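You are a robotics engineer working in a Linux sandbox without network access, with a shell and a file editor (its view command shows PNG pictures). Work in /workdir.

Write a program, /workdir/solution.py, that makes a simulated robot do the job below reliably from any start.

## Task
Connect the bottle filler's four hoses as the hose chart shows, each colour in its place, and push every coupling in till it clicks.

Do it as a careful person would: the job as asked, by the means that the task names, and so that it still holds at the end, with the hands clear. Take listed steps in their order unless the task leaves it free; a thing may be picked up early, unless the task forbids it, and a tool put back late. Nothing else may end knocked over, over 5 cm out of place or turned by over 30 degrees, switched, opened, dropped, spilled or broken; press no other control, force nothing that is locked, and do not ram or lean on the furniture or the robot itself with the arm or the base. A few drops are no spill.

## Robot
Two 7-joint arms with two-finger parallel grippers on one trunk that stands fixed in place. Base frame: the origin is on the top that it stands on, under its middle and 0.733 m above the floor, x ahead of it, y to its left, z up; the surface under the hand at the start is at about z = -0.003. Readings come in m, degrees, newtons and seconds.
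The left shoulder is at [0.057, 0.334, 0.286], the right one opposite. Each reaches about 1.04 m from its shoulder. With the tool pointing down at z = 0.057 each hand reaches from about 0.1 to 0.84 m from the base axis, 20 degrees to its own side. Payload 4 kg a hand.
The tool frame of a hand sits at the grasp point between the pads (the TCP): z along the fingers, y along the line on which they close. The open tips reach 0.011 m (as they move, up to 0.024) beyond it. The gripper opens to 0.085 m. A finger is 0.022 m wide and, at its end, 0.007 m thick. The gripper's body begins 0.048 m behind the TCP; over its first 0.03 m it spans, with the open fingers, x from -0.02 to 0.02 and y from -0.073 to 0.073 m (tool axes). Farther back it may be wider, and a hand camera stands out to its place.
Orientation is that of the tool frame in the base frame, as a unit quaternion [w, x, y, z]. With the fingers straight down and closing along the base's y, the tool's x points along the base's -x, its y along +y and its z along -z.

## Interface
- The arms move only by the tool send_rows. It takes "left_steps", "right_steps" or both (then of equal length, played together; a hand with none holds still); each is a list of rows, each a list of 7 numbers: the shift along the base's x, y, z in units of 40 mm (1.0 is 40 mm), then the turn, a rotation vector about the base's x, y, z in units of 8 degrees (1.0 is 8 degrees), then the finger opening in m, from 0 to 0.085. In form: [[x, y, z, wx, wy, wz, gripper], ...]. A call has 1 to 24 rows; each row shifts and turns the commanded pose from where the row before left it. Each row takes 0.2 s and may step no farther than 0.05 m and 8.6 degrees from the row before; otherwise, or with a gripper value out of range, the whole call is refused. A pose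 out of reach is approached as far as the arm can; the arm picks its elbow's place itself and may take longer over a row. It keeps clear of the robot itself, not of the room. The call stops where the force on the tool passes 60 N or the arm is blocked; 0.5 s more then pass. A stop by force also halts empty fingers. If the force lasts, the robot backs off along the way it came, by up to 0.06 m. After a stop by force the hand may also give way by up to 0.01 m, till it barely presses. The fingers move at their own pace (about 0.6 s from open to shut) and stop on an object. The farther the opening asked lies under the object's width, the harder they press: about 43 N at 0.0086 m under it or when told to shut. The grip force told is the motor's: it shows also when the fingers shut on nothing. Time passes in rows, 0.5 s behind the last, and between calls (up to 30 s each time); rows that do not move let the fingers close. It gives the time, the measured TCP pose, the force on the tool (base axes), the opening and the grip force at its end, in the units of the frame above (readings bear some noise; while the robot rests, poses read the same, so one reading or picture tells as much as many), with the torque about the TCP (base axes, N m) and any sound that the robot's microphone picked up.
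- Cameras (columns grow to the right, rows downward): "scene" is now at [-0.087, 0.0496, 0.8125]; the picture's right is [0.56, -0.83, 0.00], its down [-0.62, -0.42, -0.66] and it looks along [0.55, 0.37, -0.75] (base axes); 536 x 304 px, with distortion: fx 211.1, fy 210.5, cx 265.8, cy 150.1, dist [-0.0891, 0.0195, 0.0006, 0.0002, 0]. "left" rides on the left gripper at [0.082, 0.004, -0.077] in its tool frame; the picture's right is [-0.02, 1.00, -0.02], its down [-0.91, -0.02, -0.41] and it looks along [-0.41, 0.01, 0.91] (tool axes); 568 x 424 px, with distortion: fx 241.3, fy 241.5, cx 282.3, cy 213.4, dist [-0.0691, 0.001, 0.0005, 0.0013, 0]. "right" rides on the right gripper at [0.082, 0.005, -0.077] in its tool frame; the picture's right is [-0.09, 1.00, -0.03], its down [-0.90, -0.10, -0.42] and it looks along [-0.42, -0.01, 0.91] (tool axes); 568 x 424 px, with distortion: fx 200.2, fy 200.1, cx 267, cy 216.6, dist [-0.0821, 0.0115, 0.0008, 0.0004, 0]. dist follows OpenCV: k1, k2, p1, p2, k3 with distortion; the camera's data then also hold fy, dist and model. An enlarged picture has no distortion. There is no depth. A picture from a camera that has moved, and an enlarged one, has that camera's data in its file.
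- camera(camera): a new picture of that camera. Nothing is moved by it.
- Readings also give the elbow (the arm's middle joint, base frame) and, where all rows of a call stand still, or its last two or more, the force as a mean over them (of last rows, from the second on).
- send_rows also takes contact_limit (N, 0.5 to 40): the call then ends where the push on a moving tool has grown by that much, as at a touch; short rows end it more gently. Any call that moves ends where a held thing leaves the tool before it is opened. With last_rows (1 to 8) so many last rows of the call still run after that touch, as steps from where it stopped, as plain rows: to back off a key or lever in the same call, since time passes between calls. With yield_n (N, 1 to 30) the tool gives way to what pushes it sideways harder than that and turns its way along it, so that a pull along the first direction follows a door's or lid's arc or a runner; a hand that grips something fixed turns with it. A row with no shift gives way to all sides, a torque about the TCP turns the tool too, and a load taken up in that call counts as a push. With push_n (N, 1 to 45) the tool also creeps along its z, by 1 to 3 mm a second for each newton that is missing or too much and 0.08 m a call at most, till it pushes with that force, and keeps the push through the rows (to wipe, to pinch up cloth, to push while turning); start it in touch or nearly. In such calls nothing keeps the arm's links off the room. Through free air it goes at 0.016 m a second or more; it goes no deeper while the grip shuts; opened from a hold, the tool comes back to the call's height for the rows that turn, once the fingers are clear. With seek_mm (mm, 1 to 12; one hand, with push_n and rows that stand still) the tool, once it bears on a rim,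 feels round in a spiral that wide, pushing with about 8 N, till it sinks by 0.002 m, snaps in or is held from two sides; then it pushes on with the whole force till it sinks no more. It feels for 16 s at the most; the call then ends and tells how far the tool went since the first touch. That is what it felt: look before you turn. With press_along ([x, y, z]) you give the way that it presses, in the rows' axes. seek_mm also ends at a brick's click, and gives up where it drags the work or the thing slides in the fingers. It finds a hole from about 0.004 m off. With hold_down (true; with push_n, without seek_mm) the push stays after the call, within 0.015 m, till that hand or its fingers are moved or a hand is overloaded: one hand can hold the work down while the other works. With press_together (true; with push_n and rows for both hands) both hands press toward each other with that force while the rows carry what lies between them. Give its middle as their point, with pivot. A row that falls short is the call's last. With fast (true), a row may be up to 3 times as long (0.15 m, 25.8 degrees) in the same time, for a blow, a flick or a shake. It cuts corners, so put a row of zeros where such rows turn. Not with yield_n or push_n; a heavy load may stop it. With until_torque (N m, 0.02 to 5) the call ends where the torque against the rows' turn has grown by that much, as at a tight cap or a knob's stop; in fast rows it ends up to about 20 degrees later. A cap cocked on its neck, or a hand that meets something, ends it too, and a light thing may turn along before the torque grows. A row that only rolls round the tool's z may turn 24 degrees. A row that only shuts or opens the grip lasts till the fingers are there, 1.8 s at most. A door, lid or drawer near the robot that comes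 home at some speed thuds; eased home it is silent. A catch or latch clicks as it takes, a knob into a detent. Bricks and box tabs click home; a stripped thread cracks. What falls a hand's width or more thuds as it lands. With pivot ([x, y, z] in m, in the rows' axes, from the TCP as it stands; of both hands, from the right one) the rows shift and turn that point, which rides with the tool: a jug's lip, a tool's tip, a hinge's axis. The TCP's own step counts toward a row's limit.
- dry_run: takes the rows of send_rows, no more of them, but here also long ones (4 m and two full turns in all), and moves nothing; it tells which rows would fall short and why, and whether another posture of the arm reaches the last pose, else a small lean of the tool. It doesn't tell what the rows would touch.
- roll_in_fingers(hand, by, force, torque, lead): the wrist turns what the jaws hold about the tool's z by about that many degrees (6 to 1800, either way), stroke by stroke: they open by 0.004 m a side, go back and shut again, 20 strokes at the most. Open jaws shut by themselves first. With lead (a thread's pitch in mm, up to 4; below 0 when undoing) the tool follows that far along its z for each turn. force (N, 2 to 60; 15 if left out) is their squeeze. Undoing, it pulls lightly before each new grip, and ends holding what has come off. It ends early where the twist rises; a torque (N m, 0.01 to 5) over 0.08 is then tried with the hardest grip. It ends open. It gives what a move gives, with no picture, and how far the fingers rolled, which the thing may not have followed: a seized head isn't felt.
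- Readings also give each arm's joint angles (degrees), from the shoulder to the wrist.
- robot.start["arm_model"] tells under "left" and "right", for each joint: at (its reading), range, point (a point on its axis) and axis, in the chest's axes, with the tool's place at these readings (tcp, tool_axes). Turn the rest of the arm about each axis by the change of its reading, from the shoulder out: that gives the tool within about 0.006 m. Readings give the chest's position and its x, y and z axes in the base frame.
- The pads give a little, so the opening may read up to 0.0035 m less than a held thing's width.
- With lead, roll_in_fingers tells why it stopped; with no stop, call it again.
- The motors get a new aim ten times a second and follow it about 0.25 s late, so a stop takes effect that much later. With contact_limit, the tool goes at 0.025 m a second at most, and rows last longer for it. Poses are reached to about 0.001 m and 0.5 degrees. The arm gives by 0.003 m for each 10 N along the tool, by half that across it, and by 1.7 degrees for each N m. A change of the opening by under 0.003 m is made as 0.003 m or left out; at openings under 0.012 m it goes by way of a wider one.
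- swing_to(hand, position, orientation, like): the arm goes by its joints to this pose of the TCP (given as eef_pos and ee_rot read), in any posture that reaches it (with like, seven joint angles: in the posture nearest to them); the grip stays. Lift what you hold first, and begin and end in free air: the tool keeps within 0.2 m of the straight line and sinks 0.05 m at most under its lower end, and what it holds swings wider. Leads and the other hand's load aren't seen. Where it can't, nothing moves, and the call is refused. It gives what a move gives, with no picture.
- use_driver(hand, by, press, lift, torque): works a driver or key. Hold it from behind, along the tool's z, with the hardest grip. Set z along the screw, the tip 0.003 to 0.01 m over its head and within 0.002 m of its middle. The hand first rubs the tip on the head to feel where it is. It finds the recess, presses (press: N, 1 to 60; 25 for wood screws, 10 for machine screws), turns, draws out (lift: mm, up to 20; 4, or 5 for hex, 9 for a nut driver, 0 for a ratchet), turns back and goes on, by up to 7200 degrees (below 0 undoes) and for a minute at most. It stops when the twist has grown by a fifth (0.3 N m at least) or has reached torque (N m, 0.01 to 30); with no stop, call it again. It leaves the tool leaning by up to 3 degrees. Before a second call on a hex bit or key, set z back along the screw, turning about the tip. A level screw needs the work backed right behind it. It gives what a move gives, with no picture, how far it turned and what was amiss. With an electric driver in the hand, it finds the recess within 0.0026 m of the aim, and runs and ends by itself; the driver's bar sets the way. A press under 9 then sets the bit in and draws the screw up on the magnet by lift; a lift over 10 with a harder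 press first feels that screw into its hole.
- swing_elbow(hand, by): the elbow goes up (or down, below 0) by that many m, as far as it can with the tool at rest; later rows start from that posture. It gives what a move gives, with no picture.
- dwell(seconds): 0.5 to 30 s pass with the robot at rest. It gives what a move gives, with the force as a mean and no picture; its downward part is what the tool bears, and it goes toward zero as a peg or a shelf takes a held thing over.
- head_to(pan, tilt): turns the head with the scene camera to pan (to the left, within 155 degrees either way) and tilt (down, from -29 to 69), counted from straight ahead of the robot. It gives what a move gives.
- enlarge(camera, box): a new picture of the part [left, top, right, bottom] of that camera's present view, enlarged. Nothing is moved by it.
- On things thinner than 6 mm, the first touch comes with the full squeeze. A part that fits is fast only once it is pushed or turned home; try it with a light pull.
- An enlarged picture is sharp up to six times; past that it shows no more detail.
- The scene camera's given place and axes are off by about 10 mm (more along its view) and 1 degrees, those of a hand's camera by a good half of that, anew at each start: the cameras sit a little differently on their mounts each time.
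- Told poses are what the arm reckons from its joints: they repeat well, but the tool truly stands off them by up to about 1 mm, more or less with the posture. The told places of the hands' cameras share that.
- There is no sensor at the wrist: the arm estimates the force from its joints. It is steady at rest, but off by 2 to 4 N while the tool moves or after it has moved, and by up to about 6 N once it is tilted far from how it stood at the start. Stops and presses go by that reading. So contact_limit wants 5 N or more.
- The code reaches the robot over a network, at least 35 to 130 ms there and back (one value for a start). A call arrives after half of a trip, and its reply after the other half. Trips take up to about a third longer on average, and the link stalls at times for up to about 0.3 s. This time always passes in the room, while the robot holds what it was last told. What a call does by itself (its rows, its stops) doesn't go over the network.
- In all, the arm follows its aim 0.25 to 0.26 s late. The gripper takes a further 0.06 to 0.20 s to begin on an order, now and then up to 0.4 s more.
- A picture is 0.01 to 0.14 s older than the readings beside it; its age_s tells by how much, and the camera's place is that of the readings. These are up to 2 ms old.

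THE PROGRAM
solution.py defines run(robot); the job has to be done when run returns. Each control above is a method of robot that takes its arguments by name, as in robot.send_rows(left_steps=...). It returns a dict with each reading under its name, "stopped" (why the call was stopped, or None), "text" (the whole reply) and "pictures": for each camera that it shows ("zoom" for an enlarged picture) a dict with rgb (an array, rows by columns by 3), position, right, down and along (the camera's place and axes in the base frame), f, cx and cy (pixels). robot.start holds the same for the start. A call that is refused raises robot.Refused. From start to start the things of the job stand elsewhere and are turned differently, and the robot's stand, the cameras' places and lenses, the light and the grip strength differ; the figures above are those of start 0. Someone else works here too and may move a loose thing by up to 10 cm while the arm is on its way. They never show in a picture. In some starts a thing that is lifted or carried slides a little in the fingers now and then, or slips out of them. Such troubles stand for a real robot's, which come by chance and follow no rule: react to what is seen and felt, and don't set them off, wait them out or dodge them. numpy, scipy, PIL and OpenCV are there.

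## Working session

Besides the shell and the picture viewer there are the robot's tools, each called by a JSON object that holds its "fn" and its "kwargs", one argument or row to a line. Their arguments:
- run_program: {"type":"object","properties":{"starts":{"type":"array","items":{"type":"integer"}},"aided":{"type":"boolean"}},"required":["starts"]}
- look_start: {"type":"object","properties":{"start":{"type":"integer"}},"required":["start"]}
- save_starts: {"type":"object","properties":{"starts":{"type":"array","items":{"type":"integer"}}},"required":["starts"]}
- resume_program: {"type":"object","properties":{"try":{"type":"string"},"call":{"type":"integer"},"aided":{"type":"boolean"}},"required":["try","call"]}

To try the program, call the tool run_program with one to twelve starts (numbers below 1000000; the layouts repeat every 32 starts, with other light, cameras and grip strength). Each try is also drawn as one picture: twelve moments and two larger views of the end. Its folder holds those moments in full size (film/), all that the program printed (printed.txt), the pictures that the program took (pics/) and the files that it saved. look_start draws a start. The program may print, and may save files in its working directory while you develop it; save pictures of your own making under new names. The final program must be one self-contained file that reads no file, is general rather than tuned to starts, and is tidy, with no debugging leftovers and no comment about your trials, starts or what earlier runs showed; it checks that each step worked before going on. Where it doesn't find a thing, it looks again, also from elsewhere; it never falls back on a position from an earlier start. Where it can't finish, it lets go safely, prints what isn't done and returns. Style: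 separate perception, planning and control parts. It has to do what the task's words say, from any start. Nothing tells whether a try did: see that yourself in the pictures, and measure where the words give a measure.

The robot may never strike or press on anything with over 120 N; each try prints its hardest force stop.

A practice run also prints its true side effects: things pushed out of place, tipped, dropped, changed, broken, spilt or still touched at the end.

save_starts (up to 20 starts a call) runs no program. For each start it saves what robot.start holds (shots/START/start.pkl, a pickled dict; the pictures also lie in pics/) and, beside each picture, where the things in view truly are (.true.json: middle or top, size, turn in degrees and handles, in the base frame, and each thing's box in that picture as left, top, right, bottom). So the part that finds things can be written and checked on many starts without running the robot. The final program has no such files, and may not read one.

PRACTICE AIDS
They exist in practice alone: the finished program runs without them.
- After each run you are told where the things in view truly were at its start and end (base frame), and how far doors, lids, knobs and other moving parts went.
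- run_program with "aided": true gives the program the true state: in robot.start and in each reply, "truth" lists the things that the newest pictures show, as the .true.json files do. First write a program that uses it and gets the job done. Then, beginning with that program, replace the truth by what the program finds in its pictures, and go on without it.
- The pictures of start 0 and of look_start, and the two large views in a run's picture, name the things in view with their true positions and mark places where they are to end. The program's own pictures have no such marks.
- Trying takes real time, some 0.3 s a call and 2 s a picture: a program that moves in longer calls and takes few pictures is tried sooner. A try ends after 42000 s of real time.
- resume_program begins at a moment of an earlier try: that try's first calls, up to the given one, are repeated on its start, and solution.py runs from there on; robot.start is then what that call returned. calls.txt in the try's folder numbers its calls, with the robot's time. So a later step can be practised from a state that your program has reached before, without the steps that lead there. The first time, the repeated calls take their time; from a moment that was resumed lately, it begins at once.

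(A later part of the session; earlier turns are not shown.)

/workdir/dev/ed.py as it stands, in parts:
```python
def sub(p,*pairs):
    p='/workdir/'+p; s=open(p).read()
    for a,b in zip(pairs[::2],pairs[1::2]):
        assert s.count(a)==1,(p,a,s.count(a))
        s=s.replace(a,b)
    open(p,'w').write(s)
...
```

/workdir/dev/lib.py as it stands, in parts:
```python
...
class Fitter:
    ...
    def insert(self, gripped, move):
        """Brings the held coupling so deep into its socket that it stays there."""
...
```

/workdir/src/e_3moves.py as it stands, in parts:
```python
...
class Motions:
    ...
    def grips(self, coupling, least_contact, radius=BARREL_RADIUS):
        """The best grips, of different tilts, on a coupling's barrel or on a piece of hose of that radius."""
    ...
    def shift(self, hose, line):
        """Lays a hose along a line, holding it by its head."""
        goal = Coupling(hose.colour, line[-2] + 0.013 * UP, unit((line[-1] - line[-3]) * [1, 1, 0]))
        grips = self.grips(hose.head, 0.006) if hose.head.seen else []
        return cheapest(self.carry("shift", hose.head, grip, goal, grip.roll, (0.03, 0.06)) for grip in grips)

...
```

```bash
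cd /workdir && cat dev/hooks.py dev/plans.py dev/sum.sh dev/lg.sh dev/grasps.py dev/ed.py build.sh
```

```text
import pickle, sys, time, traceback
np.set_printoptions(precision=4,suppress=True,linewidth=200)
D={'surveys':[],'close':[],'states':[]}; G={}
def plain(x):
    if isinstance(x,View): return dict(rgb=cv2.imencode('.jpg',x.rgb[...,::-1],[cv2.IMWRITE_JPEG_QUALITY,95,cv2.IMWRITE_JPEG_SAMPLING_FACTOR,cv2.IMWRITE_JPEG_SAMPLING_FACTOR_444])[1],jpg=1,clear=cv2.imencode('.png',x.clear)[1],at=x.camera.at,axes=x.camera.axes,f=x.focal,c=x.centre)
    if isinstance(x,Coupling): return dict(colour=x.colour,at=x.at,ahead=x.ahead)
    if isinstance(x,Pose): return dict(pose=1,at=x.at,axes=x.axes)
    if isinstance(x,list): return [plain(y) for y in x]
    if isinstance(x,dict): return {k:plain(v) for k,v in x.items()}
    return x
def dump(name,d): pickle.dump(plain(d),open(name,'wb'))
def after(owner,name,before=False):
    def deco(f):
        old=getattr(owner,name) if owner else globals()[name]
        def new(*a,**k):
            if before: f(*a,**k); return old(*a,**k)
            r=old(*a,**k); f(r,*a,**k); return r
        if owner: setattr(owner,name,new)
        else: globals()[name]=new
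    return deco
def mm(x): return np.round(np.array(x)*1000,1)
def uvz(p): return np.rint(G['row'].frame.inward(p)*1000).astype(int)
def mv(m):
    p=G['row'].frame.inward(m.coupling.at)*100
    return f"{m.kind} {m.coupling.colour}({p[0]:.0f},{p[1]:.0f},{p[2]:.0f})>{m.socket} c{m.cost:.1f} g{m.grip.cost:.1f} t{m.grip.tilt} r{m.grip.roll}/{m.roll}"
def true_near(p):
    T=[np.array(t['centre']) for t in G.get('truth',[]) if 'coupling' in t['name']]
    return min(T,key=lambda c:length(c-p)) if T else None
@after(Hand,'_note')
def _(r,h,reply):
    if 'truth' in reply: G['truth']=reply['truth']
    if reply['stopped']: print('   STOP',reply['stopped'][:150],uvz(h.pose.at) if 'row' in G else h.pose.at,h.force)
    if reply.get('heard'): print('   heard',reply['heard'],reply['time'])
@after(Hand,'travel')
def _(r,h,pose,*a,**k):
    if not r or length(h.pose.at-pose.at)>0.004: print('   TRAVEL',r,pose.at,h.pose.at,h.joints,h.reading['stopped'])
@after(Hand,'swing')
def _(r,h,pose,j):
    if not r or np.abs(h.joints-j).max()>30: print('   SWING',r,j.round(),h.joints.round())
@after(Hand,'can_follow')
def _(r,h,poses):
    if not r and 'row' in G: print('   CANNOT',h.joints.round(),h.robot.dry_run(**{f"{h.side}_steps": h._rows(poses, 4.0, 180.0)})['text'][:400].replace('\n',' '))
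@after(Hand,'look')
def _(v,h,*a,**k): G['view']=v
@after(Hand,'touch')
def _(r,h,p):
    if r>0.001: print('   touch short',mm(r))
@after(Hand,'set_fingers')
def _(r,h,o):
    if o==0: print('   shut',mm(h.width),'of',mm(2*BARREL_RADIUS*G['row'].scale),h.force.round())
def pushed(tag):
    def f(r,h,way,force=0,*a):
        t=true_near(h.pose.at); row=G['row']; s=row.sockets[G['move'].socket]
        print('  ',tag,force,'tcp',mm((h.pose.at-s)@row.frame.axes),'F',(h.force@row.frame.axes).round(),'true',None if t is None else mm((t-s)@row.frame.axes),'w',mm(h.width),'M',(np.array(h.reading[h.side+'_moment'])@row.frame.axes).round(2),'tilt %.1f yaw %.1f'%(np.degrees(np.arcsin(h.pose.axes[:,2]@row.inward)),np.degrees(np.arcsin(h.pose.axes[:,1]@row.inward))))
    return f
after(Hand,'push')(pushed('push')); after(Hand,'ease_off')(pushed('ease')); after(Hand,'seek')(pushed('seek'))
@after(None,'fit_coupling')
def _(r,*a,**k): G['fit']=r
@after(Fitter,'confirm')
def _(r,F,c):
    f,m=G['fit']; t=true_near(f.at)
    D['close'].append(plain(dict(view=G['view'],guess=c,found=f,match=m,true=t,tool=F.hand.pose,width=F.hand.width,step=len(D['surveys'])-1)))
    print('   close',len(D['close'])-1,'m%.2f'%m,'d',mm(c.frame.inward(f.at)),'dp %.0f dh %.0f'%(pitch_of(f.ahead)-pitch_of(c.ahead),wrap(heading_of(f.ahead)-heading_of(c.ahead))),'' if t is None else f"true-found {mm(f.frame.inward(t)-[0.002,0,0])}")
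@after(None,'nose_rise')
def _(r,c,above,sight,scale):
    t=true_near(c.at); h=G['hand']
    D['close'].append(plain(dict(view=G['view'],guess=c,found=replace(c,at=c.at+above*(r or 0)),match=(r or 0)*1000,true=t,tool=h.pose,width=h.width,step=len(D['surveys'])-1)))
    print('   nose',len(D['close'])-1,None if r is None else mm(r),'w',mm(h.width),'' if t is None else f"true-guess {mm(c.frame.inward(t)-[0.002,0,0])}")
@after(Hand,'seek',True)
def _(h,way,force): pushed('pre')(0,h,way,0)
@after(Hand,'seek')
def _(r,h,*a):
    if 'seektext' not in G: G['seektext']=1; print('   TEXT',h.reading['text'][:900].replace('\n',' / '))
@after(Fitter,'gap')
def _(r,*a): print('   gap',mm(r))
@after(Job,'survey')
def _(S,J,*a):
    if S:
        D['surveys'].append(plain(S.views)); D['states'].append(dict(filled=set(J.progress.filled),clicked=set(J.progress.clicked),time=J.hand.reading['time']))
        print(f"S{len(D['surveys'])-1} t{J.hand.reading['time']:.0f}",' '.join(f"{c.colour[0]}{tuple(int(x) for x in np.rint(uvz(c.at)/10))}h{heading_of(c.ahead@J.row.frame.axes):.0f}p{pitch_of(c.ahead):.0f}".replace(' ','') for c in S.couplings if all(length(c.at-seated(J.row,s,'').at)>0.02 for s in J.progress.filled)),
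              '| gaps',' '.join(f"{s}:{'-' if (g:=S.seat_gap(s,J.chart[s])) is None else mm(g)}{'E'*S.is_empty(s)}{'' if s in J.progress.clicked else '?'}" for s in sorted(J.progress.filled)))
@after(Planner,'moves')
def _(M,P): print('  plan',' | '.join(mv(m)+(str(uvz(m.route[-1].at)[:2]//10) if m.kind in('shift','drag') else '') for m in M[:3]),'T%.1f'%P.outlook.trouble(),' '.join(a[0]+'/'+b[0] for a,b in sorted(P.outlook.stacked) if P.outlook.lies[a].plugged<2))
@after(Job,'perform',True)
def _(J,m): G['move']=m; G['n']=len(J.progress.setbacks)
@after(Job,'perform')
def _(r,J,m):
    print('  =>','FAIL' if len(J.progress.setbacks)>G['n'] else 'ok',sorted(J.progress.filled),sorted(J.progress.clicked))
    G.setdefault('hist',[]).append(m.kind[:2]+m.coupling.colour[0]+(str(m.socket) if m.socket>=0 else '')+'!'*(len(J.progress.setbacks)>G['n']))
@after(None,'prepare')
def _(r,robot):
    h,row,chart=r; G['row']=row; G['hand']=h
    D.update(side=h.side,sockets=row.sockets,chart=chart,camera_error=h.camera_error,start={k:v for k,v in robot.start.items()}); print(h.side,''.join(c[0] for c in chart),'scale %.3f'%row.scale,row.frame.at,'yaw %.1f'%heading_of(row.along))
MOST_MOVES=20
real_run=run
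def run(robot):
    out=sys.stdout; sys.stdout=open('log.txt','w',buffering=1)
    try: real_run(robot)
    except Exception: print(traceback.format_exc())
    print('HIST',' '.join(G.get('hist',[])))
    dump('data.pkl',D)
from ds import *
import time
# usage: plans.py run step...
st=pickle.load(open('/workdir/shots/0/start.pkl','rb'))
def planner(run,k):
    D=load('/workdir/runs/'+run); row=Row(D['sockets'])
    V=D['surveys'] if 'surveys' in D else [D['survey']]
    S=Survey(V[k],bench_palette(V[0],row),row); s=D['states'][k] if 'states' in D else dict(filled=set(),clicked=set())
    return Planner(Kinematics(D['side'],st),row,CHART,S,Progress(s['filled'],s['clicked'],[],[])),S,row
if __name__=='__main__':
  for run in sorted(glob.glob('/workdir/runs/'+sys.argv[1])):
    for k in map(int,sys.argv[2:]):
        try: P,S,row=planner(run.split('/')[-1],k)
        except KeyError: continue
        t=time.time(); M=P.moves()
        print(run[-3:],k,'%.1fs'%(time.time()-t),'T%.1f'%P.outlook.trouble(),' '.join(a[0]+'/'+b[0] for a,b in sorted(P.outlook.stacked) if P.outlook.lies[a].plugged<2),'::',' | '.join(mv(m,row)+('*' if P.motions.kinematics.posture(m.poses)[0][5]*P.motions.kinematics.sign<0 else '')+(str(np.rint(row.frame.inward([m.grip.pose.at,m.route[-1].at])[:,:2]*100).astype(int).ravel()) if m.kind in('shift','drag') else '') for m in M[:3]))
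#!/bin/bash
# usage: sum.sh NNN
for d in $(ls -dv /workdir/runs/$1_*); do echo "== ${d##*/} $(grep -h '^HIST' $d/log.txt | cut -c6-) :: $(grep -h -e '^All four' -e '^Stopped' -e 'Error' $d/log.txt | cut -c1-${2:-8}| sed 's/All four/OK/')"; grep -h -e STOP -e TRAVEL -e SWING -e CANNOT $d/log.txt | grep -v -e 'sank and bears' -e 'snapped' | sed -e 's/; the commanded pose[^[]*/ /' -e 's/stopped in row//' -e 's/(right hand)//' | cut -c1-170 | head -${3:-5}; done
#!/bin/bash
# usage: lg.sh 021_7 from to [width] [v]
f=/workdir/runs/${1/_/_start}/log.txt
sed -n "/^S$2 /,/^S$(($3+1)) /p" $f | grep -v "^S$(($3+1)) " | { [ -n "$5" ] && grep -v -e 'sank and bears' -e TEXT || grep -v -e '^   ' -e '^  =>'; } | sed -e 's/| gaps.*//' -e 's/>-1//g' -e "s/ t[0-9.]* r[-0-9.]*\/[-0-9.]*//g" -e 's/p-\?[0-4] / /g' -e 's/,1)/)/g' -e 's/; the commanded pose[^[]*/ /' -e 's/\(red\|blue\|yellow\|green\)(/\1(/g' | cut -c1-${4:-170}
import re,glob,sys
for pat in sys.argv[1:]:
  for f in sorted(glob.glob(f'/workdir/runs/{pat}/log.txt')):
    for b in re.split(r'\n(?=S\d+ )',open(f).read())[1:]:
        m=re.search(r'  plan (.*?)( \||\n)',b)
        if not m: continue
        bad='=> FAIL' in b and not m[1].startswith('press')
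        w=re.search(r'shut (\S+) of (\S+)',b); g=re.search(r' g(\d+\.\d) t(\S+) r(-?\d+)',m[1])
        if g and (bad or float(g[1])>1.0 or (w and not m[1].startswith('drag') and float(w[1])/float(w[2])<0.86)):
            t=re.search(r'touch short (\S+)',b); c=re.search(r'close \d+ (m\S+)',b); n=re.findall(r'nose \d+ (\S+)',b)
            print(f.split('/')[-2].replace('start',''),b.split()[0],'FAIL' if bad else 'ok  ',m[1][:60],c and c[1],t and 'short'+t[1],w and w[1]+'/'+w[2],n or '')
def sub(p,*pairs):
    p='/workdir/'+p; s=open(p).read()
    for a,b in zip(pairs[::2],pairs[1::2]):
        assert s.count(a)==1,(p,a,s.count(a))
        s=s.replace(a,b)
    open(p,'w').write(s)
def between(p,a,b,new):
    """replace from the start of a up to (not including) b"""
    p='/workdir/'+p; s=open(p).read()
    assert s.count(a)==1,(p,a,s.count(a))
    i=s.index(a); j=s.index(b,i+1) if b else len(s)
    open(p,'w').write(s[:i]+new+s[j:])
#!/bin/bash
# usage: build.sh [extra dev files]
cd /workdir
cat src/[a-z]_*.py "$@" > solution.py
python3 -m py_compile solution.py && wc -l solution.py
cat src/[a-z]_*.py > dev/lib.py
```

```bash
cd /workdir && python3 - <<'E'
import sys; sys.path.insert(0,'dev')
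from ed import *
sub('src/e_3moves.py',"grips = self.grips(hose.head, 0.006) if hose.head.seen else []","grips = self.grips(hose.head, 0.011) if hose.head.seen else []")
E
./build.sh dev/hooks.py && (python3 dev/plans.py '021_start22' 0 & python3 dev/plans.py '021_start16' 0 & python3 dev/plans.py '021_start20' 0 & python3 dev/plans.py '021_start7' 0 ; wait); nproc
```

```text
1979 solution.py
t22 0 10.7s T10.0 y/b y/r :: sh g(8,-13) c8.6 g0.0[ 10 -13  -4 -26] | pl g(44,-11)6 c11.5 g0.0 | pl y(4,-29)4 c12.9 g0.0
t16 0 11.0s T4.8 b/y r/b :: sh g(40,-9) c4.6 g0.0[ 39  -9  52 -12] | pl r(5,-30)0 c6.3 g0.0 | pl g(40,-9)6 c7.7 g0.0
t20 0 11.8s T16.4 g/y r/g r/y y/b y/r :: sh y(36,-7) c9.3 g0.4[ 35  -7  52 -22] | sh r(1,-10) c10.1 g1.0[  2 -10  -4  -8] | dr y(36,-7) c13.0 g3.9[ 16 -10  32 -18]
rt7 0 11.0s T12.8 b/r r/b :: ra y(52,-3) c8.9 g0.0 | sh b(36,-21) c8.9 g0.0[ 35 -21  44 -22] | pl g(30,-15)6 c13.1 g0.0
2
```

{"fn": "run_program", "kwargs": {
  "starts": [16,20,22,7,21,24,25,26,27,28,30,31],
  "aided": true
}}

```text
start 16: the program ran to its end; ended at 1033 s after 669 calls; force stops 0; side effects: none; picture: runs/022_start16/film.png
truly, at the start (base frame, m): red hose middle [0.507, -0.26, 0.001]; red hose coupling middle [0.331, -0.267, 0.004], turned -102.0 degrees; red hose coupling middle [0.669, -0.192, 0.004], turned 111.0 degrees; blue hose middle [0.613, -0.193, 0.004]; blue hose coupling middle [0.452, -0.113, 0.004], turned 52.0 degrees; blue hose coupling middle [0.784, -0.246, 0.004], turned -99.0 degrees; yellow hose middle [0.51, -0.173, 0.001]; yellow hose coupling middle [0.335, -0.209, 0.004], turned -91.0 degrees; yellow hose coupling middle [0.678, -0.121, 0.004], turned 91.0 degrees; green hose middle [0.507, -0.067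, 0.001]; green hose coupling middle [0.327, -0.074, 0.004], turned -92.0 degrees; green hose coupling middle [0.686, -0.054, 0.004], turned 98.0 degrees; hose chart middle [0.531, 0.308, 0.259], turned 0.0 degrees
truly, at the end (base frame, m): red hose middle [0.346, -0.073, 0.035]; red hose coupling middle [0.287, 0.023, 0.048], turned 177.0 degrees; red hose coupling middle [0.393, 0.023, 0.048], turned -5.0 degrees; blue hose middle [0.497, -0.073, 0.039]; blue hose coupling middle [0.452, 0.024, 0.048], turned 0.0 degrees; blue hose coupling middle [0.531, 0.024, 0.048], turned 1.0 degrees; yellow hose middle [0.689, -0.058, 0.038]; yellow hose coupling middle [0.583, 0.024, 0.048], turned 179.0 degrees; yellow hose coupling middle [0.787, 0.025, 0.048], turned 180.0 degrees; green hose middle [0.683, -0.072, 0.04]; green hose coupling middle [0.634, 0.025, 0.048], turned 176.0 degrees; green hose coupling middle [0.718, 0.025, 0.048], turned -176.0 degrees; hose chart middle [0.531, 0.308, 0.259], turned 0.0 degrees

start 20: the program ran to its end; ended at 1204 s after 801 calls; force stops 0; side effects: none; picture: runs/022_start20/film.png
truly, at the start (base frame, m): red hose middle [0.463, -0.069, 0.008]; red hose coupling middle [0.288, -0.057, 0.006], turned -102.0 degrees; red hose coupling middle [0.629, -0.022, 0.006], turned 101.0 degrees; blue hose middle [0.426, -0.154, 0.004]; blue hose coupling middle [0.268, -0.079, 0.006], turned -106.0 degrees; blue hose coupling middle [0.59, -0.222, 0.007], turned 67.0 degrees; yellow hose middle [0.473, -0.085, 0.007]; yellow hose coupling middle [0.307, -0.146, 0.006], turned 106.0 degrees; yellow hose coupling middle [0.644, -0.056, 0.006], turned -86.0 degrees; green hose middle [0.582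, -0.083, 0.005]; green hose coupling middle [0.409, -0.047, 0.006], turned -95.0 degrees; green hose coupling middle [0.748, -0.128, 0.007], turned 61.0 degrees; hose chart middle [0.55, 0.293, 0.25], turned -4.0 degrees
truly, at the end (base frame, m): red hose middle [0.336, -0.069, 0.041]; red hose coupling middle [0.287, 0.03, 0.048], turned -4.0 degrees; red hose coupling middle [0.393, 0.022, 0.048], turned -4.0 degrees; blue hose middle [0.484, -0.077, 0.039]; blue hose coupling middle [0.45, 0.019, 0.048], turned 176.0 degrees; blue hose coupling middle [0.532, 0.012, 0.047], turned -180.0 degrees; yellow hose middle [0.673, -0.079, 0.043]; yellow hose coupling middle [0.582, 0.008, 0.048], turned -2.0 degrees; yellow hose coupling middle [0.784, -0.004, 0.047], turned -2.0 degrees; green hose middle [0.671, -0.089, 0.032]; green hose coupling middle [0.631, 0.005, 0.048], turned 176.0 degrees; green hose coupling middle [0.718, 0.0, 0.048], turned 177.0 degrees; hose chart middle [0.55, 0.293, 0.25], turned -4.0 degrees

start 22: the program ran to its end; ended at 1028 s after 666 calls; force stops 0; side effects: none; picture: runs/022_start22/film.png
truly, at the start (base frame, m): red hose middle [0.58, -0.268, -0.004]; red hose coupling middle [0.404, -0.26, -0.002], turned 73.0 degrees; red hose coupling middle [0.759, -0.257, -0.002], turned -86.0 degrees; blue hose middle [0.488, -0.185, -0.005]; blue hose coupling middle [0.314, -0.142, -0.002], turned -114.0 degrees; blue hose coupling middle [0.661, -0.227, -0.002], turned 81.0 degrees; yellow hose middle [0.512, -0.224, 0.002]; yellow hose coupling middle [0.346, -0.288, -0.001], turned -39.0 degrees; yellow hose coupling middle [0.682, -0.17, -0.002], turned 103.0 degrees; green hose middle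 [0.585, -0.136, -0.005]; green hose coupling middle [0.407, -0.131, -0.002], turned -91.0 degrees; green hose coupling middle [0.763, -0.145, -0.002], turned 89.0 degrees; hose chart middle [0.619, 0.24, 0.245], turned -4.0 degrees
truly, at the end (base frame, m): red hose middle [0.387, -0.102, 0.03]; red hose coupling middle [0.334, -0.003, 0.039], turned -5.0 degrees; red hose coupling middle [0.441, -0.012, 0.039], turned -7.0 degrees; blue hose middle [0.535, -0.115, 0.028]; blue hose coupling middle [0.496, -0.017, 0.039], turned 171.0 degrees; blue hose coupling middle [0.58, -0.025, 0.039], turned 178.0 degrees; yellow hose middle [0.726, -0.118, 0.031]; yellow hose coupling middle [0.628, -0.028, 0.039], turned 175.0 degrees; yellow hose coupling middle [0.83, -0.044, 0.039], turned 175.0 degrees; green hose middle [0.719, -0.13, 0.03]; green hose coupling middle [0.676, -0.032, 0.039], turned -3.0 degrees; green hose coupling middle [0.765, -0.039, 0.039], turned -7.0 degrees; hose chart middle [0.619, 0.24, 0.245], turned -4.0 degrees

start 7: the program ran to its end; ended at 909 s after 637 calls; force stops 0; side effects: none; picture: runs/022_start7/film.png
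truly, at the start (base frame, m): red hose middle [0.462, -0.126, 0.002]; red hose coupling middle [0.289, -0.113, 0.004], turned -68.0 degrees; red hose coupling middle [0.638, -0.151, 0.002], turned 83.0 degrees; blue hose middle [0.521, -0.108, 0.002]; blue hose coupling middle [0.342, -0.106, 0.002], turned 82.0 degrees; blue hose coupling middle [0.699, -0.094, 0.002], turned -80.0 degrees; yellow hose middle [0.695, 0.084, 0.0]; yellow hose coupling middle [0.517, 0.075, 0.003], turned -88.0 degrees; yellow hose coupling middle [0.872, 0.078, 0.003], turned 72.0 degrees; green hose middle [0.464, -0.026, 0.0]; green hose coupling middle [0.286, -0.007, 0.003], turned 87.0 degrees; green hose coupling middle [0.642, -0.031, 0.003], turned 102.0 degrees; hose chart middle [0.592, 0.384, 0.253], turned -1.0 degrees
truly, at the end (base frame, m): red hose middle [0.409, 0.024, 0.033]; red hose coupling middle [0.347, 0.12, 0.044], turned 121.0 degrees; red hose coupling middle [0.455, 0.117, 0.044], turned 1.0 degrees; blue hose middle [0.554, 0.018, 0.034]; blue hose coupling middle [0.511, 0.115, 0.044], turned 176.0 degrees; blue hose coupling middle [0.594, 0.111, 0.044], turned -180.0 degrees; yellow hose middle [0.745, 0.022, 0.039]; yellow hose coupling middle [0.643, 0.108, 0.044], turned -179.0 degrees; yellow hose coupling middle [0.845, 0.102, 0.043], turned 179.0 degrees; green hose middle [0.74, 0.012, 0.033]; green hose coupling middle [0.691, 0.108, 0.044], turned 0.0 degrees; green hose coupling middle [0.78, 0.105, 0.044], turned -178.0 degrees; hose chart middle [0.592, 0.384, 0.253], turned -1.0 degrees

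start 21: the program ran to its end; ended at 895 s after 618 calls; force stops 0; side effects: none; picture: runs/022_start21/film.png
truly, at the start (base frame, m): red hose middle [0.439, -0.077, -0.004]; red hose coupling middle [0.268, -0.123, -0.001], turned -72.0 degrees; red hose coupling middle [0.616, -0.053, -0.001], turned 97.0 degrees; blue hose middle [0.539, -0.185, -0.004]; blue hose coupling middle [0.362, -0.162, -0.001], turned 79.0 degrees; blue hose coupling middle [0.715, -0.177, -0.001], turned -80.0 degrees; yellow hose middle [0.501, -0.008, 0.002]; yellow hose coupling middle [0.327, 0.004, -0.001], turned 60.0 degrees; yellow hose coupling middle [0.675, 0.0, 0.0], turned -17.0 degrees; green hose middle [0.595, -0.022, -0.001]; green hose coupling middle [0.419, 0.01, -0.002], turned 75.0 degrees; green hose coupling middle [0.772, -0.054, -0.001], turned -98.0 degrees; hose chart middle [0.58, 0.317, 0.243], turned -6.0 degrees; small empty bottle middle [0.695, 0.148, 0.045], turned 121.0 degrees
truly, at the end (base frame, m): red hose middle [0.377, -0.016, 0.028]; red hose coupling middle [0.325, 0.082, 0.039], turned 118.0 degrees; red hose coupling middle [0.432, 0.074, 0.039], turned -6.0 degrees; blue hose middle [0.525, -0.03, 0.029]; blue hose coupling middle [0.487, 0.069, 0.039], turned 2.0 degrees; blue hose coupling middle [0.57, 0.062, 0.039], turned -6.0 degrees; yellow hose middle [0.723, -0.03, 0.032]; yellow hose coupling middle [0.619, 0.058, 0.04], turned -5.0 degrees; yellow hose coupling middle [0.821, 0.044, 0.04], turned -7.0 degrees; green hose middle [0.654, -0.073, 0.017]; green hose coupling middle [0.491, -0.107, -0.002], turned -91.0 degrees; green hose coupling middle [0.756, 0.049, 0.039], turned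 172.0 degrees; hose chart middle [0.58, 0.317, 0.243], turned -6.0 degrees; small empty bottle middle [0.695, 0.148, 0.045], turned 121.0 degrees

start 24: the program ran to its end; ended at 848 s after 596 calls; force stops 0; side effects: none; picture: runs/022_start24/film.png
truly, at the start (base frame, m): red hose middle [0.479, -0.133, 0.004]; red hose coupling middle [0.305, -0.146, 0.007], turned 73.0 degrees; red hose coupling middle [0.645, -0.07, 0.007], turned -63.0 degrees; blue hose middle [0.537, -0.065, 0.004]; blue hose coupling middle [0.359, -0.077, 0.007], turned -83.0 degrees; blue hose coupling middle [0.714, -0.046, 0.007], turned 87.0 degrees; yellow hose middle [0.629, 0.0, 0.004]; yellow hose coupling middle [0.453, -0.026, 0.006], turned 103.0 degrees; yellow hose coupling middle [0.807, -0.013, 0.006], turned -101.0 degrees; green hose middle [0.61, 0.082, 0.004]; green hose coupling middle [0.437, 0.048, 0.007], turned 85.0 degrees; green hose coupling middle [0.784, 0.123, 0.007], turned -79.0 degrees; hose chart middle [0.511, 0.392, 0.243], turned 5.0 degrees
truly, at the end (base frame, m): red hose middle [0.358, 0.001, 0.04]; red hose coupling middle [0.289, 0.09, 0.049], turned 8.0 degrees; red hose coupling middle [0.395, 0.099, 0.05], turned 4.0 degrees; blue hose middle [0.507, 0.012, 0.041]; blue hose coupling middle [0.453, 0.104, 0.049], turned -178.0 degrees; blue hose coupling middle [0.533, 0.11, 0.05], turned -174.0 degrees; yellow hose middle [0.695, 0.039, 0.043]; yellow hose coupling middle [0.584, 0.113, 0.05], turned -175.0 degrees; yellow hose coupling middle [0.787, 0.131, 0.049], turned -175.0 degrees; green hose middle [0.694, 0.029, 0.034]; green hose coupling middle [0.634, 0.118, 0.05], turned -176.0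 degrees; green hose coupling middle [0.72, 0.125, 0.049], turned -172.0 degrees; hose chart middle [0.511, 0.392, 0.243], turned 5.0 degrees

start 25: the program ran to its end; ended at 701 s after 490 calls; force stops 0; side effects: none; picture: runs/022_start25/film.png
truly, at the start (base frame, m): red hose middle [0.531, -0.202, -0.009]; red hose coupling middle [0.36, -0.18, 0.001], turned -117.0 degrees; red hose coupling middle [0.703, -0.171, 0.002], turned 114.0 degrees; blue hose middle [0.455, 0.009, -0.001]; blue hose coupling middle [0.277, -0.001, 0.001], turned -74.0 degrees; blue hose coupling middle [0.634, -0.012, 0.001], turned 79.0 degrees; yellow hose middle [0.706, 0.059, -0.001]; yellow hose coupling middle [0.531, 0.097, 0.002], turned -77.0 degrees; yellow hose coupling middle [0.868, -0.014, 0.002], turned 53.0 degrees; green hose middle [0.547, -0.043, -0.001]; green hose coupling middle [0.37, -0.01, 0.002], turned -101.0 degrees; green hose coupling middle [0.724, -0.076, 0.002], turned 81.0 degrees; hose chart middle [0.533, 0.385, 0.244], turned 2.0 degrees
truly, at the end (base frame, m): red hose middle [0.361, 0.002, 0.031]; red hose coupling middle [0.296, 0.094, 0.046], turned -180.0 degrees; red hose coupling middle [0.401, 0.097, 0.046], turned -177.0 degrees; blue hose middle [0.505, 0.003, 0.037]; blue hose coupling middle [0.461, 0.098, 0.046], turned -179.0 degrees; blue hose coupling middle [0.539, 0.1, 0.046], turned -176.0 degrees; yellow hose middle [0.698, 0.022, 0.035]; yellow hose coupling middle [0.591, 0.102, 0.047], turned 1.0 degrees; yellow hose coupling middle [0.796, 0.108, 0.046], turned 1.0 degrees; green hose middle [0.695, 0.008, 0.04]; green hose coupling middle [0.643, 0.103, 0.046], turned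 5.0 degrees; green hose coupling middle [0.726, 0.106, 0.046], turned -174.0 degrees; hose chart middle [0.533, 0.385, 0.244], turned 2.0 degrees

start 26: the program ran to its end; ended at 909 s after 594 calls; force stops 0; side effects: none; picture: runs/022_start26/film.png
truly, at the start (base frame, m): red hose middle [0.431, -0.103, 0.003]; red hose coupling middle [0.259, -0.051, 0.007], turned 78.0 degrees; red hose coupling middle [0.596, -0.175, 0.007], turned -119.0 degrees; blue hose middle [0.456, -0.071, 0.004]; blue hose coupling middle [0.29, -0.001, 0.006], turned -108.0 degrees; blue hose coupling middle [0.618, -0.151, 0.006], turned 61.0 degrees; yellow hose middle [0.618, 0.031, 0.003]; yellow hose coupling middle [0.438, 0.052, 0.006], turned -96.0 degrees; yellow hose coupling middle [0.794, -0.005, 0.006], turned 72.0 degrees; green hose middle [0.501, -0.008, 0.004]; green hose coupling middle [0.336, 0.015, 0.008], turned -91.0 degrees; green hose coupling middle [0.68, -0.02, 0.007], turned -91.0 degrees; hose chart middle [0.575, 0.35, 0.244], turned -5.0 degrees; small empty bottle middle [0.763, 0.199, 0.053], turned 144.0 degrees
truly, at the end (base frame, m): red hose middle [0.356, -0.016, 0.042]; red hose coupling middle [0.306, 0.086, 0.052], turned -5.0 degrees; red hose coupling middle [0.41, 0.077, 0.052], turned -4.0 degrees; blue hose middle [0.551, -0.004, 0.044]; blue hose coupling middle [0.472, 0.072, 0.052], turned 177.0 degrees; blue hose coupling middle [0.547, 0.066, 0.052], turned -5.0 degrees; yellow hose middle [0.684, 0.001, 0.032]; yellow hose coupling middle [0.6, 0.062, 0.051], turned 171.0 degrees; yellow hose coupling middle [0.805, 0.044, 0.052], turned 174.0 degrees; green hose middle [0.67, -0.034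, 0.036]; green hose coupling middle [0.653, 0.056, 0.052], turned 178.0 degrees; green hose coupling middle [0.734, 0.05, 0.052], turned -7.0 degrees; hose chart middle [0.575, 0.35, 0.244], turned -5.0 degrees

start 27: the program ran to its end; ended at 833 s after 559 calls; force stops 0; side effects: none; picture: runs/022_start27/film.png
truly, at the start (base frame, m): red hose middle [0.463, -0.246, -0.001]; red hose coupling middle [0.296, -0.179, 0.002], turned 64.0 degrees; red hose coupling middle [0.637, -0.282, 0.002], turned -93.0 degrees; blue hose middle [0.6, -0.182, -0.001]; blue hose coupling middle [0.428, -0.135, 0.002], turned -96.0 degrees; blue hose coupling middle [0.762, -0.259, 0.002], turned 60.0 degrees; yellow hose middle [0.596, -0.123, -0.001]; yellow hose coupling middle [0.426, -0.067, 0.002], turned -106.0 degrees; yellow hose coupling middle [0.764, -0.186, 0.002], turned 71.0 degrees; green hose middle [0.67, -0.037, -0.001]; green hose coupling middle [0.494, -0.002, 0.002], turned -93.0 degrees; green hose coupling middle [0.846, -0.069, 0.002], turned 84.0 degrees; hose chart middle [0.604, 0.297, 0.253], turned -4.0 degrees; small empty bottle middle [0.725, 0.111, 0.048], turned 169.0 degrees; small empty bottle middle [0.819, 0.1, 0.048], turned -133.0 degrees
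truly, at the end (base frame, m): red hose middle [0.388, -0.068, 0.038]; red hose coupling middle [0.338, 0.033, 0.046], turned -3.0 degrees; red hose coupling middle [0.443, 0.025, 0.046], turned -1.0 degrees; blue hose middle [0.537, -0.079, 0.036]; blue hose coupling middle [0.502, 0.02, 0.045], turned 171.0 degrees; blue hose coupling middle [0.581, 0.014, 0.046], turned 176.0 degrees; yellow hose middle [0.731, -0.081, 0.041]; yellow hose coupling middle [0.632, 0.01, 0.046], turned 178.0 degrees; yellow hose coupling middle [0.836, -0.005, 0.046], turned 176.0 degrees; green hose middle [0.718, -0.092, 0.036]; green hose coupling middle [0.684, 0.006, 0.046], turned 175.0 degrees; green hose coupling middle [0.767, 0.0, 0.046], turned 178.0 degrees; hose chart middle [0.604, 0.297, 0.253], turned -4.0 degrees

start 28: the program ran to its end; ended at 841 s after 532 calls; force stops 0; side effects: none; picture: runs/022_start28/film.png
truly, at the start (base frame, m): red hose middle [0.519, -0.113, 0.0]; red hose coupling middle [0.342, -0.13, 0.003], turned -87.0 degrees; red hose coupling middle [0.697, -0.106, 0.003], turned 91.0 degrees; blue hose middle [0.558, -0.056, 0.0]; blue hose coupling middle [0.38, -0.062, 0.002], turned -91.0 degrees; blue hose coupling middle [0.731, -0.048, 0.002], turned 74.0 degrees; yellow hose middle [0.707, 0.062, 0.0]; yellow hose coupling middle [0.535, 0.02, 0.003], turned -76.0 degrees; yellow hose coupling middle [0.878, 0.103, 0.003], turned 91.0 degrees; green hose middle [0.474, 0.0, 0.001]; green hose coupling middle [0.305, -0.016, 0.002], turned 100.0 degrees; green hose coupling middle [0.646, -0.008, 0.003], turned -42.0 degrees; hose chart middle [0.518, 0.379, 0.251], turned 2.0 degrees; small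 empty bottle middle [0.706, 0.204, 0.049], turned 134.0 degrees
truly, at the end (base frame, m): red hose middle [0.381, 0.007, 0.034]; red hose coupling middle [0.31, 0.094, 0.043], turned 9.0 degrees; red hose coupling middle [0.417, 0.105, 0.043], turned 8.0 degrees; blue hose middle [0.533, 0.022, 0.035]; blue hose coupling middle [0.472, 0.11, 0.043], turned -176.0 degrees; blue hose coupling middle [0.556, 0.117, 0.043], turned -172.0 degrees; yellow hose middle [0.717, 0.05, 0.039]; yellow hose coupling middle [0.604, 0.122, 0.043], turned -173.0 degrees; yellow hose coupling middle [0.805, 0.142, 0.043], turned -174.0 degrees; green hose middle [0.719, 0.041, 0.031]; green hose coupling middle [0.652, 0.127, 0.043], turned 11.0 degrees; green hose coupling middle [0.741, 0.137, 0.043], turned -170.0 degrees; hose chart middle [0.518, 0.379, 0.251], turned 2.0 degrees

start 30: the program ran to its end; ended at 1057 s after 738 calls; force stops 0; side effects: none; picture: runs/022_start30/film.png
truly, at the start (base frame, m): red hose middle [0.557, -0.184, -0.001]; red hose coupling middle [0.379, -0.201, 0.002], turned 93.0 degrees; red hose coupling middle [0.734, -0.159, 0.002], turned -82.0 degrees; blue hose middle [0.558, -0.107, -0.001]; blue hose coupling middle [0.38, -0.107, 0.002], turned -87.0 degrees; blue hose coupling middle [0.736, -0.124, 0.002], turned 84.0 degrees; yellow hose middle [0.67, 0.003, -0.001]; yellow hose coupling middle [0.494, -0.001, 0.002], turned -83.0 degrees; yellow hose coupling middle [0.847, -0.017, 0.002], turned 79.0 degrees; green hose middle [0.566, 0.03, -0.001]; green hose coupling middle [0.412, -0.046, 0.002], turned 123.0 degrees; green hose coupling middle [0.738, 0.069, 0.002], turned -79.0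 degrees; hose chart middle [0.557, 0.327, 0.25], turned 3.0 degrees
truly, at the end (base frame, m): red hose middle [0.557, -0.184, -0.001]; red hose coupling middle [0.379, -0.201, 0.002], turned 93.0 degrees; red hose coupling middle [0.734, -0.159, 0.002], turned -82.0 degrees; blue hose middle [0.503, -0.156, -0.001]; blue hose coupling middle [0.325, -0.17, 0.002], turned 92.0 degrees; blue hose coupling middle [0.678, -0.124, 0.002], turned -73.0 degrees; yellow hose middle [0.671, -0.007, -0.001]; yellow hose coupling middle [0.497, -0.034, 0.002], turned -75.0 degrees; yellow hose coupling middle [0.848, -0.016, 0.002], turned 78.0 degrees; green hose middle [0.436, -0.045, -0.001]; green hose coupling middle [0.289, -0.138, 0.002], turned 123.0 degrees; green hose coupling middle [0.595, 0.035, 0.002], turned -64.0 degrees; hose chart middle [0.557, 0.327, 0.25], turned 3.0 degrees

start 31: the program ran to its end; ended at 791 s after 527 calls; force stops 0; side effects: none; picture: runs/022_start31/film.png
truly, at the start (base frame, m): red hose middle [0.491, -0.16, -0.001]; red hose coupling middle [0.312, -0.144, 0.0], turned 83.0 degrees; red hose coupling middle [0.671, -0.175, 0.001], turned -87.0 degrees; blue hose middle [0.572, -0.153, -0.003]; blue hose coupling middle [0.404, -0.093, 0.001], turned -108.0 degrees; blue hose coupling middle [0.738, -0.214, 0.001], turned 73.0 degrees; yellow hose middle [0.726, -0.004, -0.003]; yellow hose coupling middle [0.546, -0.014, 0.001], turned -97.0 degrees; yellow hose coupling middle [0.904, 0.021, 0.001], turned 140.0 degrees; green hose middle [0.502, -0.058, -0.003]; green hose coupling middle [0.324, -0.049, 0.001], turned -88.0 degrees; green hose coupling middle [0.68, -0.088, 0.001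], turned 79.0 degrees; hose chart middle [0.552, 0.351, 0.236], turned 1.0 degrees
truly, at the end (base frame, m): red hose middle [0.373, -0.033, 0.035]; red hose coupling middle [0.312, 0.063, 0.045], turned 1.0 degrees; red hose coupling middle [0.417, 0.063, 0.045], turned 2.0 degrees; blue hose middle [0.525, -0.029, 0.034]; blue hose coupling middle [0.477, 0.066, 0.045], turned 175.0 degrees; blue hose coupling middle [0.555, 0.067, 0.045], turned 0.0 degrees; yellow hose middle [0.714, -0.014, 0.035]; yellow hose coupling middle [0.607, 0.067, 0.045], turned -176.0 degrees; yellow hose coupling middle [0.812, 0.071, 0.044], turned -177.0 degrees; green hose middle [0.708, -0.027, 0.037]; green hose coupling middle [0.659, 0.069, 0.045], turned 180.0 degrees; green hose coupling middle [0.742, 0.07, 0.045], turned -175.0 degrees; hose chart middle [0.552, 0.351, 0.236], turned 1.0 degrees
```

```bash
cd /workdir && dev/sum.sh 022 120
```

```text
== 022_start7 shb ray shy shr shy plg6 plg5 ply7 pry7 plb3 ply4 plb2 plr0 plr1 :: OK hoses are connected, and every coupling has clicked.
== 022_start16 shg shr plr0 plr1 plb2 plb3 ply7 ply4! shy! ply4! dry ply4 shg plg6 plg5 :: OK hoses are connected, and every coupling has clicked.
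== 022_start20 shy drg dry drg shy dry shr shr shg drr plg6 ply7 plg5 plb2 plb3 ply4 shr plr0 plr1 :: OK hoses are connected, and every coupling has clicked.
== 022_start21 shy drg shy ply7 ply4! shg ply4 plg6 plg5! prg5! plr0 plr1 plb2 plb3 :: OK hoses are connected, and every coupling has clicked.
   STOP  2 : the held thing left the tool [ 189 -163   37] [0.35 2.11 5.4 ]
== 022_start22 shg shy ply7 drg dry plg6 ply4 drg plg5 plb2 plr0 plr1 prr1 plb3 prb3 :: OK hoses are connected, and every coupling has clicked.
== 022_start24 shg shb plr0 plr1 plg6 plg5 ply7 dry shy ply4 plb2 plb3 :: OK hoses are connected, and every coupling has clicked.
   STOP  3 : the force on the tool changed by as much as was asked [ 286 -128   33] [-0.3 -2.1  1.5]
== 022_start25 dry plg6 shb plg5 plr0 plr1 ply7 ply4 plb2 plb3 :: OK hoses are connected, and every coupling has clicked.
== 022_start26 ray shg ply7 drg plb2 ply4 pry4 plb3 drg plr0 plr1 plg6 plg5 :: OK hoses are connected, and every coupling has clicked.
== 022_start27 shy plg6 drg plg5 ply7 shr ply4 plb2 prb2 plb3 plr0 plr1 :: OK hoses are connected, and every coupling has clicked.
   STOP  4 : the force on the tool changed by as much as was asked [ 116 -256   32] [-0.4 -0.7  2.2]
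== 022_start28 shb shy plg6 plg5 prg5 ply7 plb2 plb3 plr0 plr1 ply4 :: OK hoses are connected, and every coupling has clicked.
== 022_start30 shg shb! drg! shy! drb plg6! ply7! dry! plg6! shg! ply7! plg6! dry! plg5! shg! plg6! drg! plg5! shg! plg6! :: Stopped: too many moves have failed. Not done: red hose in tank OUT, red hose in pump IN, blue hose in pump OUT, blue ho
   STOP  6 : the force on the tool changed by as much as was asked [  50 -188   30] [ 2.3 -0.3  0.7]
   STOP  7 : the force on the tool changed by as much as was asked [199 -87  31] [ 0.3 -2.4  1.8]
   STOP  6 : the force on the tool changed by as much as was asked [241 -68  30] [-0.3 -1.3  2.1]
   STOP  7 : the force on the tool changed by as much as was asked [241 -68  30] [ 0.7 -1.1  2.9]
   STOP  7 : the force on the tool changed by as much as was asked [ 205 -115   31] [ 0.6 -1.9  0.8]
== 022_start31 shy shg plr0 plr1 drb ply7 plg6 plg5 ply4 plb2 plb3 :: OK hoses are connected, and every coupling has clicked.
```

```bash
cd /workdir && dev/lg.sh 022_21 7 14 230 v | cut -c1-230 | grep -v -e '^   pre' | head -90; grep '^S1[0-4]' runs/022_start21/log.txt
```

```text
S7 t471 r(34,-16)h7 r(-1,-20)h-172 b(6,-25)h174 b(41,-24)h15 g(2,-9)h160 g(36,-20)h-18 
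  plan plug green(35,-20)>6 c0.7 g0.0 | plug blue(6,-25)>2 c2.2 g0.0 | plug red(-1,-20)>0 c3.6 g0.0 T0.4 g/r
   close 8 m1.00 d [-0.2  0.7 -0. ] dp 0 dh -2 true-found [ 1.3 -0.5 -1.2]
   shut 14.0 of 15.3 [ 0. -1.  2.]
   nose 9 -0.4 w 13.6 true-guess [ 0.2 -0.4 -0.8]
   seek 16 tcp [ -1.3 -26.9  20.9] F [ 1. -8.  2.] true [  0.4 -14.7  -0.7] w 13.6 M [ 0.01 -0.02 -0.04] tilt 21.8 yaw -0.0
   gap 5.4
   push 20 tcp [ -0.9 -23.9  20.5] F [ -8. -20.   3.] true [  1.2 -12.6  -0.7] w 14.0 M [-0.33  0.28  0.3 ] tilt 20.8 yaw -0.1
   heard snap 516.2
   push 24 tcp [ -0.6 -20.3  19.7] F [-12. -24.   5.] true [ 0.9 -8.7 -0.7] w 13.6 M [-0.86  0.39  0.13] tilt 20.2 yaw -0.1
   ease 0 tcp [ -1.  -20.8  19.2] F [-1. -5. -1.] true [ 0.9 -8.7 -1.7] w 13.6 M [-0.59  0.2  -0.18] tilt 21.5 yaw 0.0
  => ok [4, 6, 7] [4, 6, 7]
S8 t540 r(-1,-20)h-173 r(34,-16)h7 b(6,-25)h174 b(41,-24)h15 g(18,-17)h-178 
  plan plug green(18,-17)>5 c2.4 g2.1 | plug red(-1,-20)>0 c5.1 g0.0 | plug blue(6,-25)>2 c6.5 g0.0 T3.0 g/r g/y
   close 10 m1.00 d [0.8 0.2 0. ] dp 0 dh -0 true-found [ 0.   0.1 -1.9]
   STOP stopped in row 2 (right hand): the held thing left the tool [ 189 -163   37] [0.35 2.11 5.4 ]
   shut 0.0 of 15.3 [0. 2. 5.]
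  => FAIL [4, 6, 7] [4, 6, 7]
S9 t585 r(-1,-20)h-172 b(41,-24)h16 b(6,-25)h173 g(18,-18)h-177 
  plan press green(34,-2,5)>5 c-3.0 g0.0 | plug red(-1,-20)>0 c0.3 g0.0 | plug blue(6,-25)>2 c0.4 g0.0 T0.0 
   shut 0.0 of 15.3 [3. 0. 1.]
  => FAIL [4, 5, 6, 7] [4, 6, 7]
S10 t620 r(-1,-20)h-173 r(34,-16)h9 b(6,-25)h174 b(41,-24)h15 g(18,-18)h-177 
  plan plug red(-1,-20)>0 c0.3 g0.0 | plug blue(6,-25)>2 c0.5 g0.0 | plug blue(41,-24)>3 c2.0 g0.0 T0.0 
   close 11 m1.00 d [-0.4  0.2 -0. ] dp 0 dh 1 true-found [-0.5 -0.2 -0.3]
   shut 14.7 of 15.3 [ 0.  2. -0.]
   nose 12 -0.6 w 14.7 true-guess [-0.7 -1.  -1.3]
   seek 16 tcp [ -0.3 -26.9  21.5] F [  1. -10.   2.] true [  0.2 -15.6   1.1] w 14.7 M [ 0.23 -0.   -0.08] tilt 21.3 yaw 0.5
   gap 5.9
   push 20 tcp [ -0.5 -24.3  19.6] F [  0. -20.   4.] true [  0.  -13.6  -0.9] w 14.7 M [-0.71  0.15  0.01] tilt 19.8 yaw 0.9
   push 24 tcp [  0.1 -22.3  19. ] F [  1. -24.   3.] true [ -0.  -12.6  -0.9] w 14.7 M [-0.4   0.12  0.1 ] tilt 19.1 yaw 0.7
   heard snap 666.2
   push 28 tcp [ -0.4 -19.7  18.9] F [ -1. -28.   6.] true [ -0.2 -10.6  -0.9] w 14.7 M [-0.45  0.18 -0.22] tilt 19.1 yaw 0.9
   ease 0 tcp [ -0.4 -20.2  18.7] F [ 0. -6. -6.] true [  0.8 -10.6  -0.9] w 14.7 M [-0.3   0.05 -0.25] tilt 20.9 yaw 0.7
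  => ok [0, 4, 5, 6, 7] [0, 4, 5, 6, 7]
S11 t694 r(23,-23)h-17 b(6,-25)h174 b(41,-24)h15 g(18,-18)h-176 
  plan plug red(23,-23)>1 c0.0 g0.0 | plug blue(6,-25)>2 c0.3 g0.0 | plug blue(41,-24)>3 c1.8 g0.0 T0.0 
   close 13 m1.00 d [ 0.1  0.3 -0. ] dp 0 dh -0 true-found [ 1.2 -1.2 -1.2]
   shut 14.0 of 15.3 [ 1. -1.  1.]
   nose 14 -1.2 w 14.0 true-guess [ 0.8 -0.6 -2. ]
   seek 16 tcp [  0.8 -25.5  22.8] F [ 2. -9.  2.] true [  0.5 -14.2   1.1] w 13.6 M [-0.06  0.26  0.04] tilt 21.0 yaw -0.4
   gap 4.6
   heard snap 731.5
   push 20 tcp [  0.7 -20.1  20.9] F [ -3. -20.   4.] true [  1.1 -10.1   0.1] w 13.6 M [-0.52  0.12  0.  ] tilt 19.5 yaw -0.2
   ease 0 tcp [  0.7 -20.6  20.5] F [ 0. -4. -3.] true [  1.1 -10.1  -0.9] w 13.6 M [-0.45  0.03 -0.08] tilt 20.5 yaw -0.3
  => ok [0, 1, 4, 5, 6, 7] [0, 1, 4, 5, 6, 7]
S12 t757 b(6,-25)h174 b(41,-24)h15 g(18,-18)h-176 
  plan plug blue(6,-25)>2 c0.3 g0.0 | plug blue(41,-24)>3 c1.8 g0.0 T0.0 
   close 15 m0.79 d [ 0.2  0.6 -0. ] dp 0 dh -0 true-found [-0.   0.5 -0.4]
   shut 14.7 of 15.3 [ 1.  1. -1.]
   nose 16 -1.2 w 14.7 true-guess [-0.3  0.1 -1.7]
   seek 16 tcp [ -0.2 -26.2  20.2] F [ 2. -9. -2.] true [  0.4 -14.9   0.2] w 14.7 M [-0.13  0.3   0.03] tilt 22.0 yaw -0.6
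   gap 4.3
   heard snap 805.5
   push 20 tcp [ -0.1 -22.3  20.1] F [ -2. -19.   2.] true [  1.1 -10.9   0.2] w 14.7 M [-0.35 -0.17 -0.08] tilt 21.3 yaw -0.3
   ease 0 tcp [ -0.3 -22.6  19.6] F [ 2. -3. -4.] true [  1.1 -10.9   0.2] w 14.7 M [-0.43 -0.14 -0.15] tilt 22.2 yaw -0.4
  => ok [0, 1, 2, 4, 5, 6, 7] [0, 1, 2, 4, 5, 6, 7]
S13 t830 b(36,-27)h-26 g(18,-18)h-176 
  plan plug blue(36,-27)>3 c0.0 g0.0 T0.0 
   close 17 m0.95 d [ 0.6  0.6 -0. ] dp -0 dh -1 true-found [ 1.1 -1.1 -0.5]
   shut 14.0 of 15.3 [-0.  1.  1.]
   nose 18 -1.0 w 14.0 true-guess [-0.8 -0.6 -1.7]
   seek 16 tcp [  0.1 -26.3  22.6] F [-0. -8.  2.] true [  0.3 -15.    1.2] w 14.0 M [-0.17 -0.08 -0.12] tilt 21.8 yaw -0.2
   gap 5.1
   push 20 tcp [  0.7 -22.2  21.7] F [ -5. -19.   4.] true [  0.1 -12.    0.2] w 14.0 M [-0.42  0.25  0.17] tilt 20.7 yaw -0.4
   heard snap 871.0
   push 24 tcp [  0.9 -19.5  21. ] F [ -7. -24.   3.] true [ -0.1 -10.    0.2] w 14.0 M [-0.29  0.16  0.22] tilt 20.1 yaw -0.2
   ease 0 tcp [  0.7 -20.1  20.5] F [ 0. -4. -3.] true [ -0.1 -10.   -0.8] w 14.0 M [-0.19  0.06  0.14] tilt 21.2 yaw -0.2
  => ok [0, 1, 2, 3, 4, 5, 6, 7] [0, 1, 2, 3, 4, 5, 6, 7]
S14 t895 g(18,-18)h-176 
All four hoses are connected, and every coupling has clicked.
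HIST shy drg shy ply7 ply4! shg ply4 plg6 plg5! prg5! plr0 plr1 plb2 plb3
S10 t620 r(-1,-20,1)h-173p-0 r(34,-16,1)h9p-0 b(6,-25,1)h174p0 b(41,-24,1)h15p-0 g(18,-18,1)h-177p0 | gaps 4:-1.0 5:-3.0E? 6:-1.8 7:-1.4
S11 t694 r(23,-23,1)h-17p-0 b(6,-25,1)h174p0 b(41,-24,1)h15p-0 g(18,-18,1)h-176p0 | gaps 0:1.6 4:-0.7 5:-2.8E 6:-1.6 7:-1.2
S12 t757 b(6,-25,1)h174p0 b(41,-24,1)h15p-0 g(18,-18,1)h-176p0 | gaps 0:1.7 1:-0.6 4:-1.1 5:-3.0E 6:-1.9 7:-1.6
S13 t830 b(36,-27,1)h-26p-0 g(18,-18,1)h-176p0 | gaps 0:1.6 1:-0.4 2:- 4:-0.7 5:-2.7E 6:-1.5 7:-1.1
S14 t895 g(18,-18,1)h-176p0 | gaps 0:2.4 1:-0.3 2:- 3:-0.3 4:-0.4 5:-2.4E 6:-1.2 7:-0.8
```

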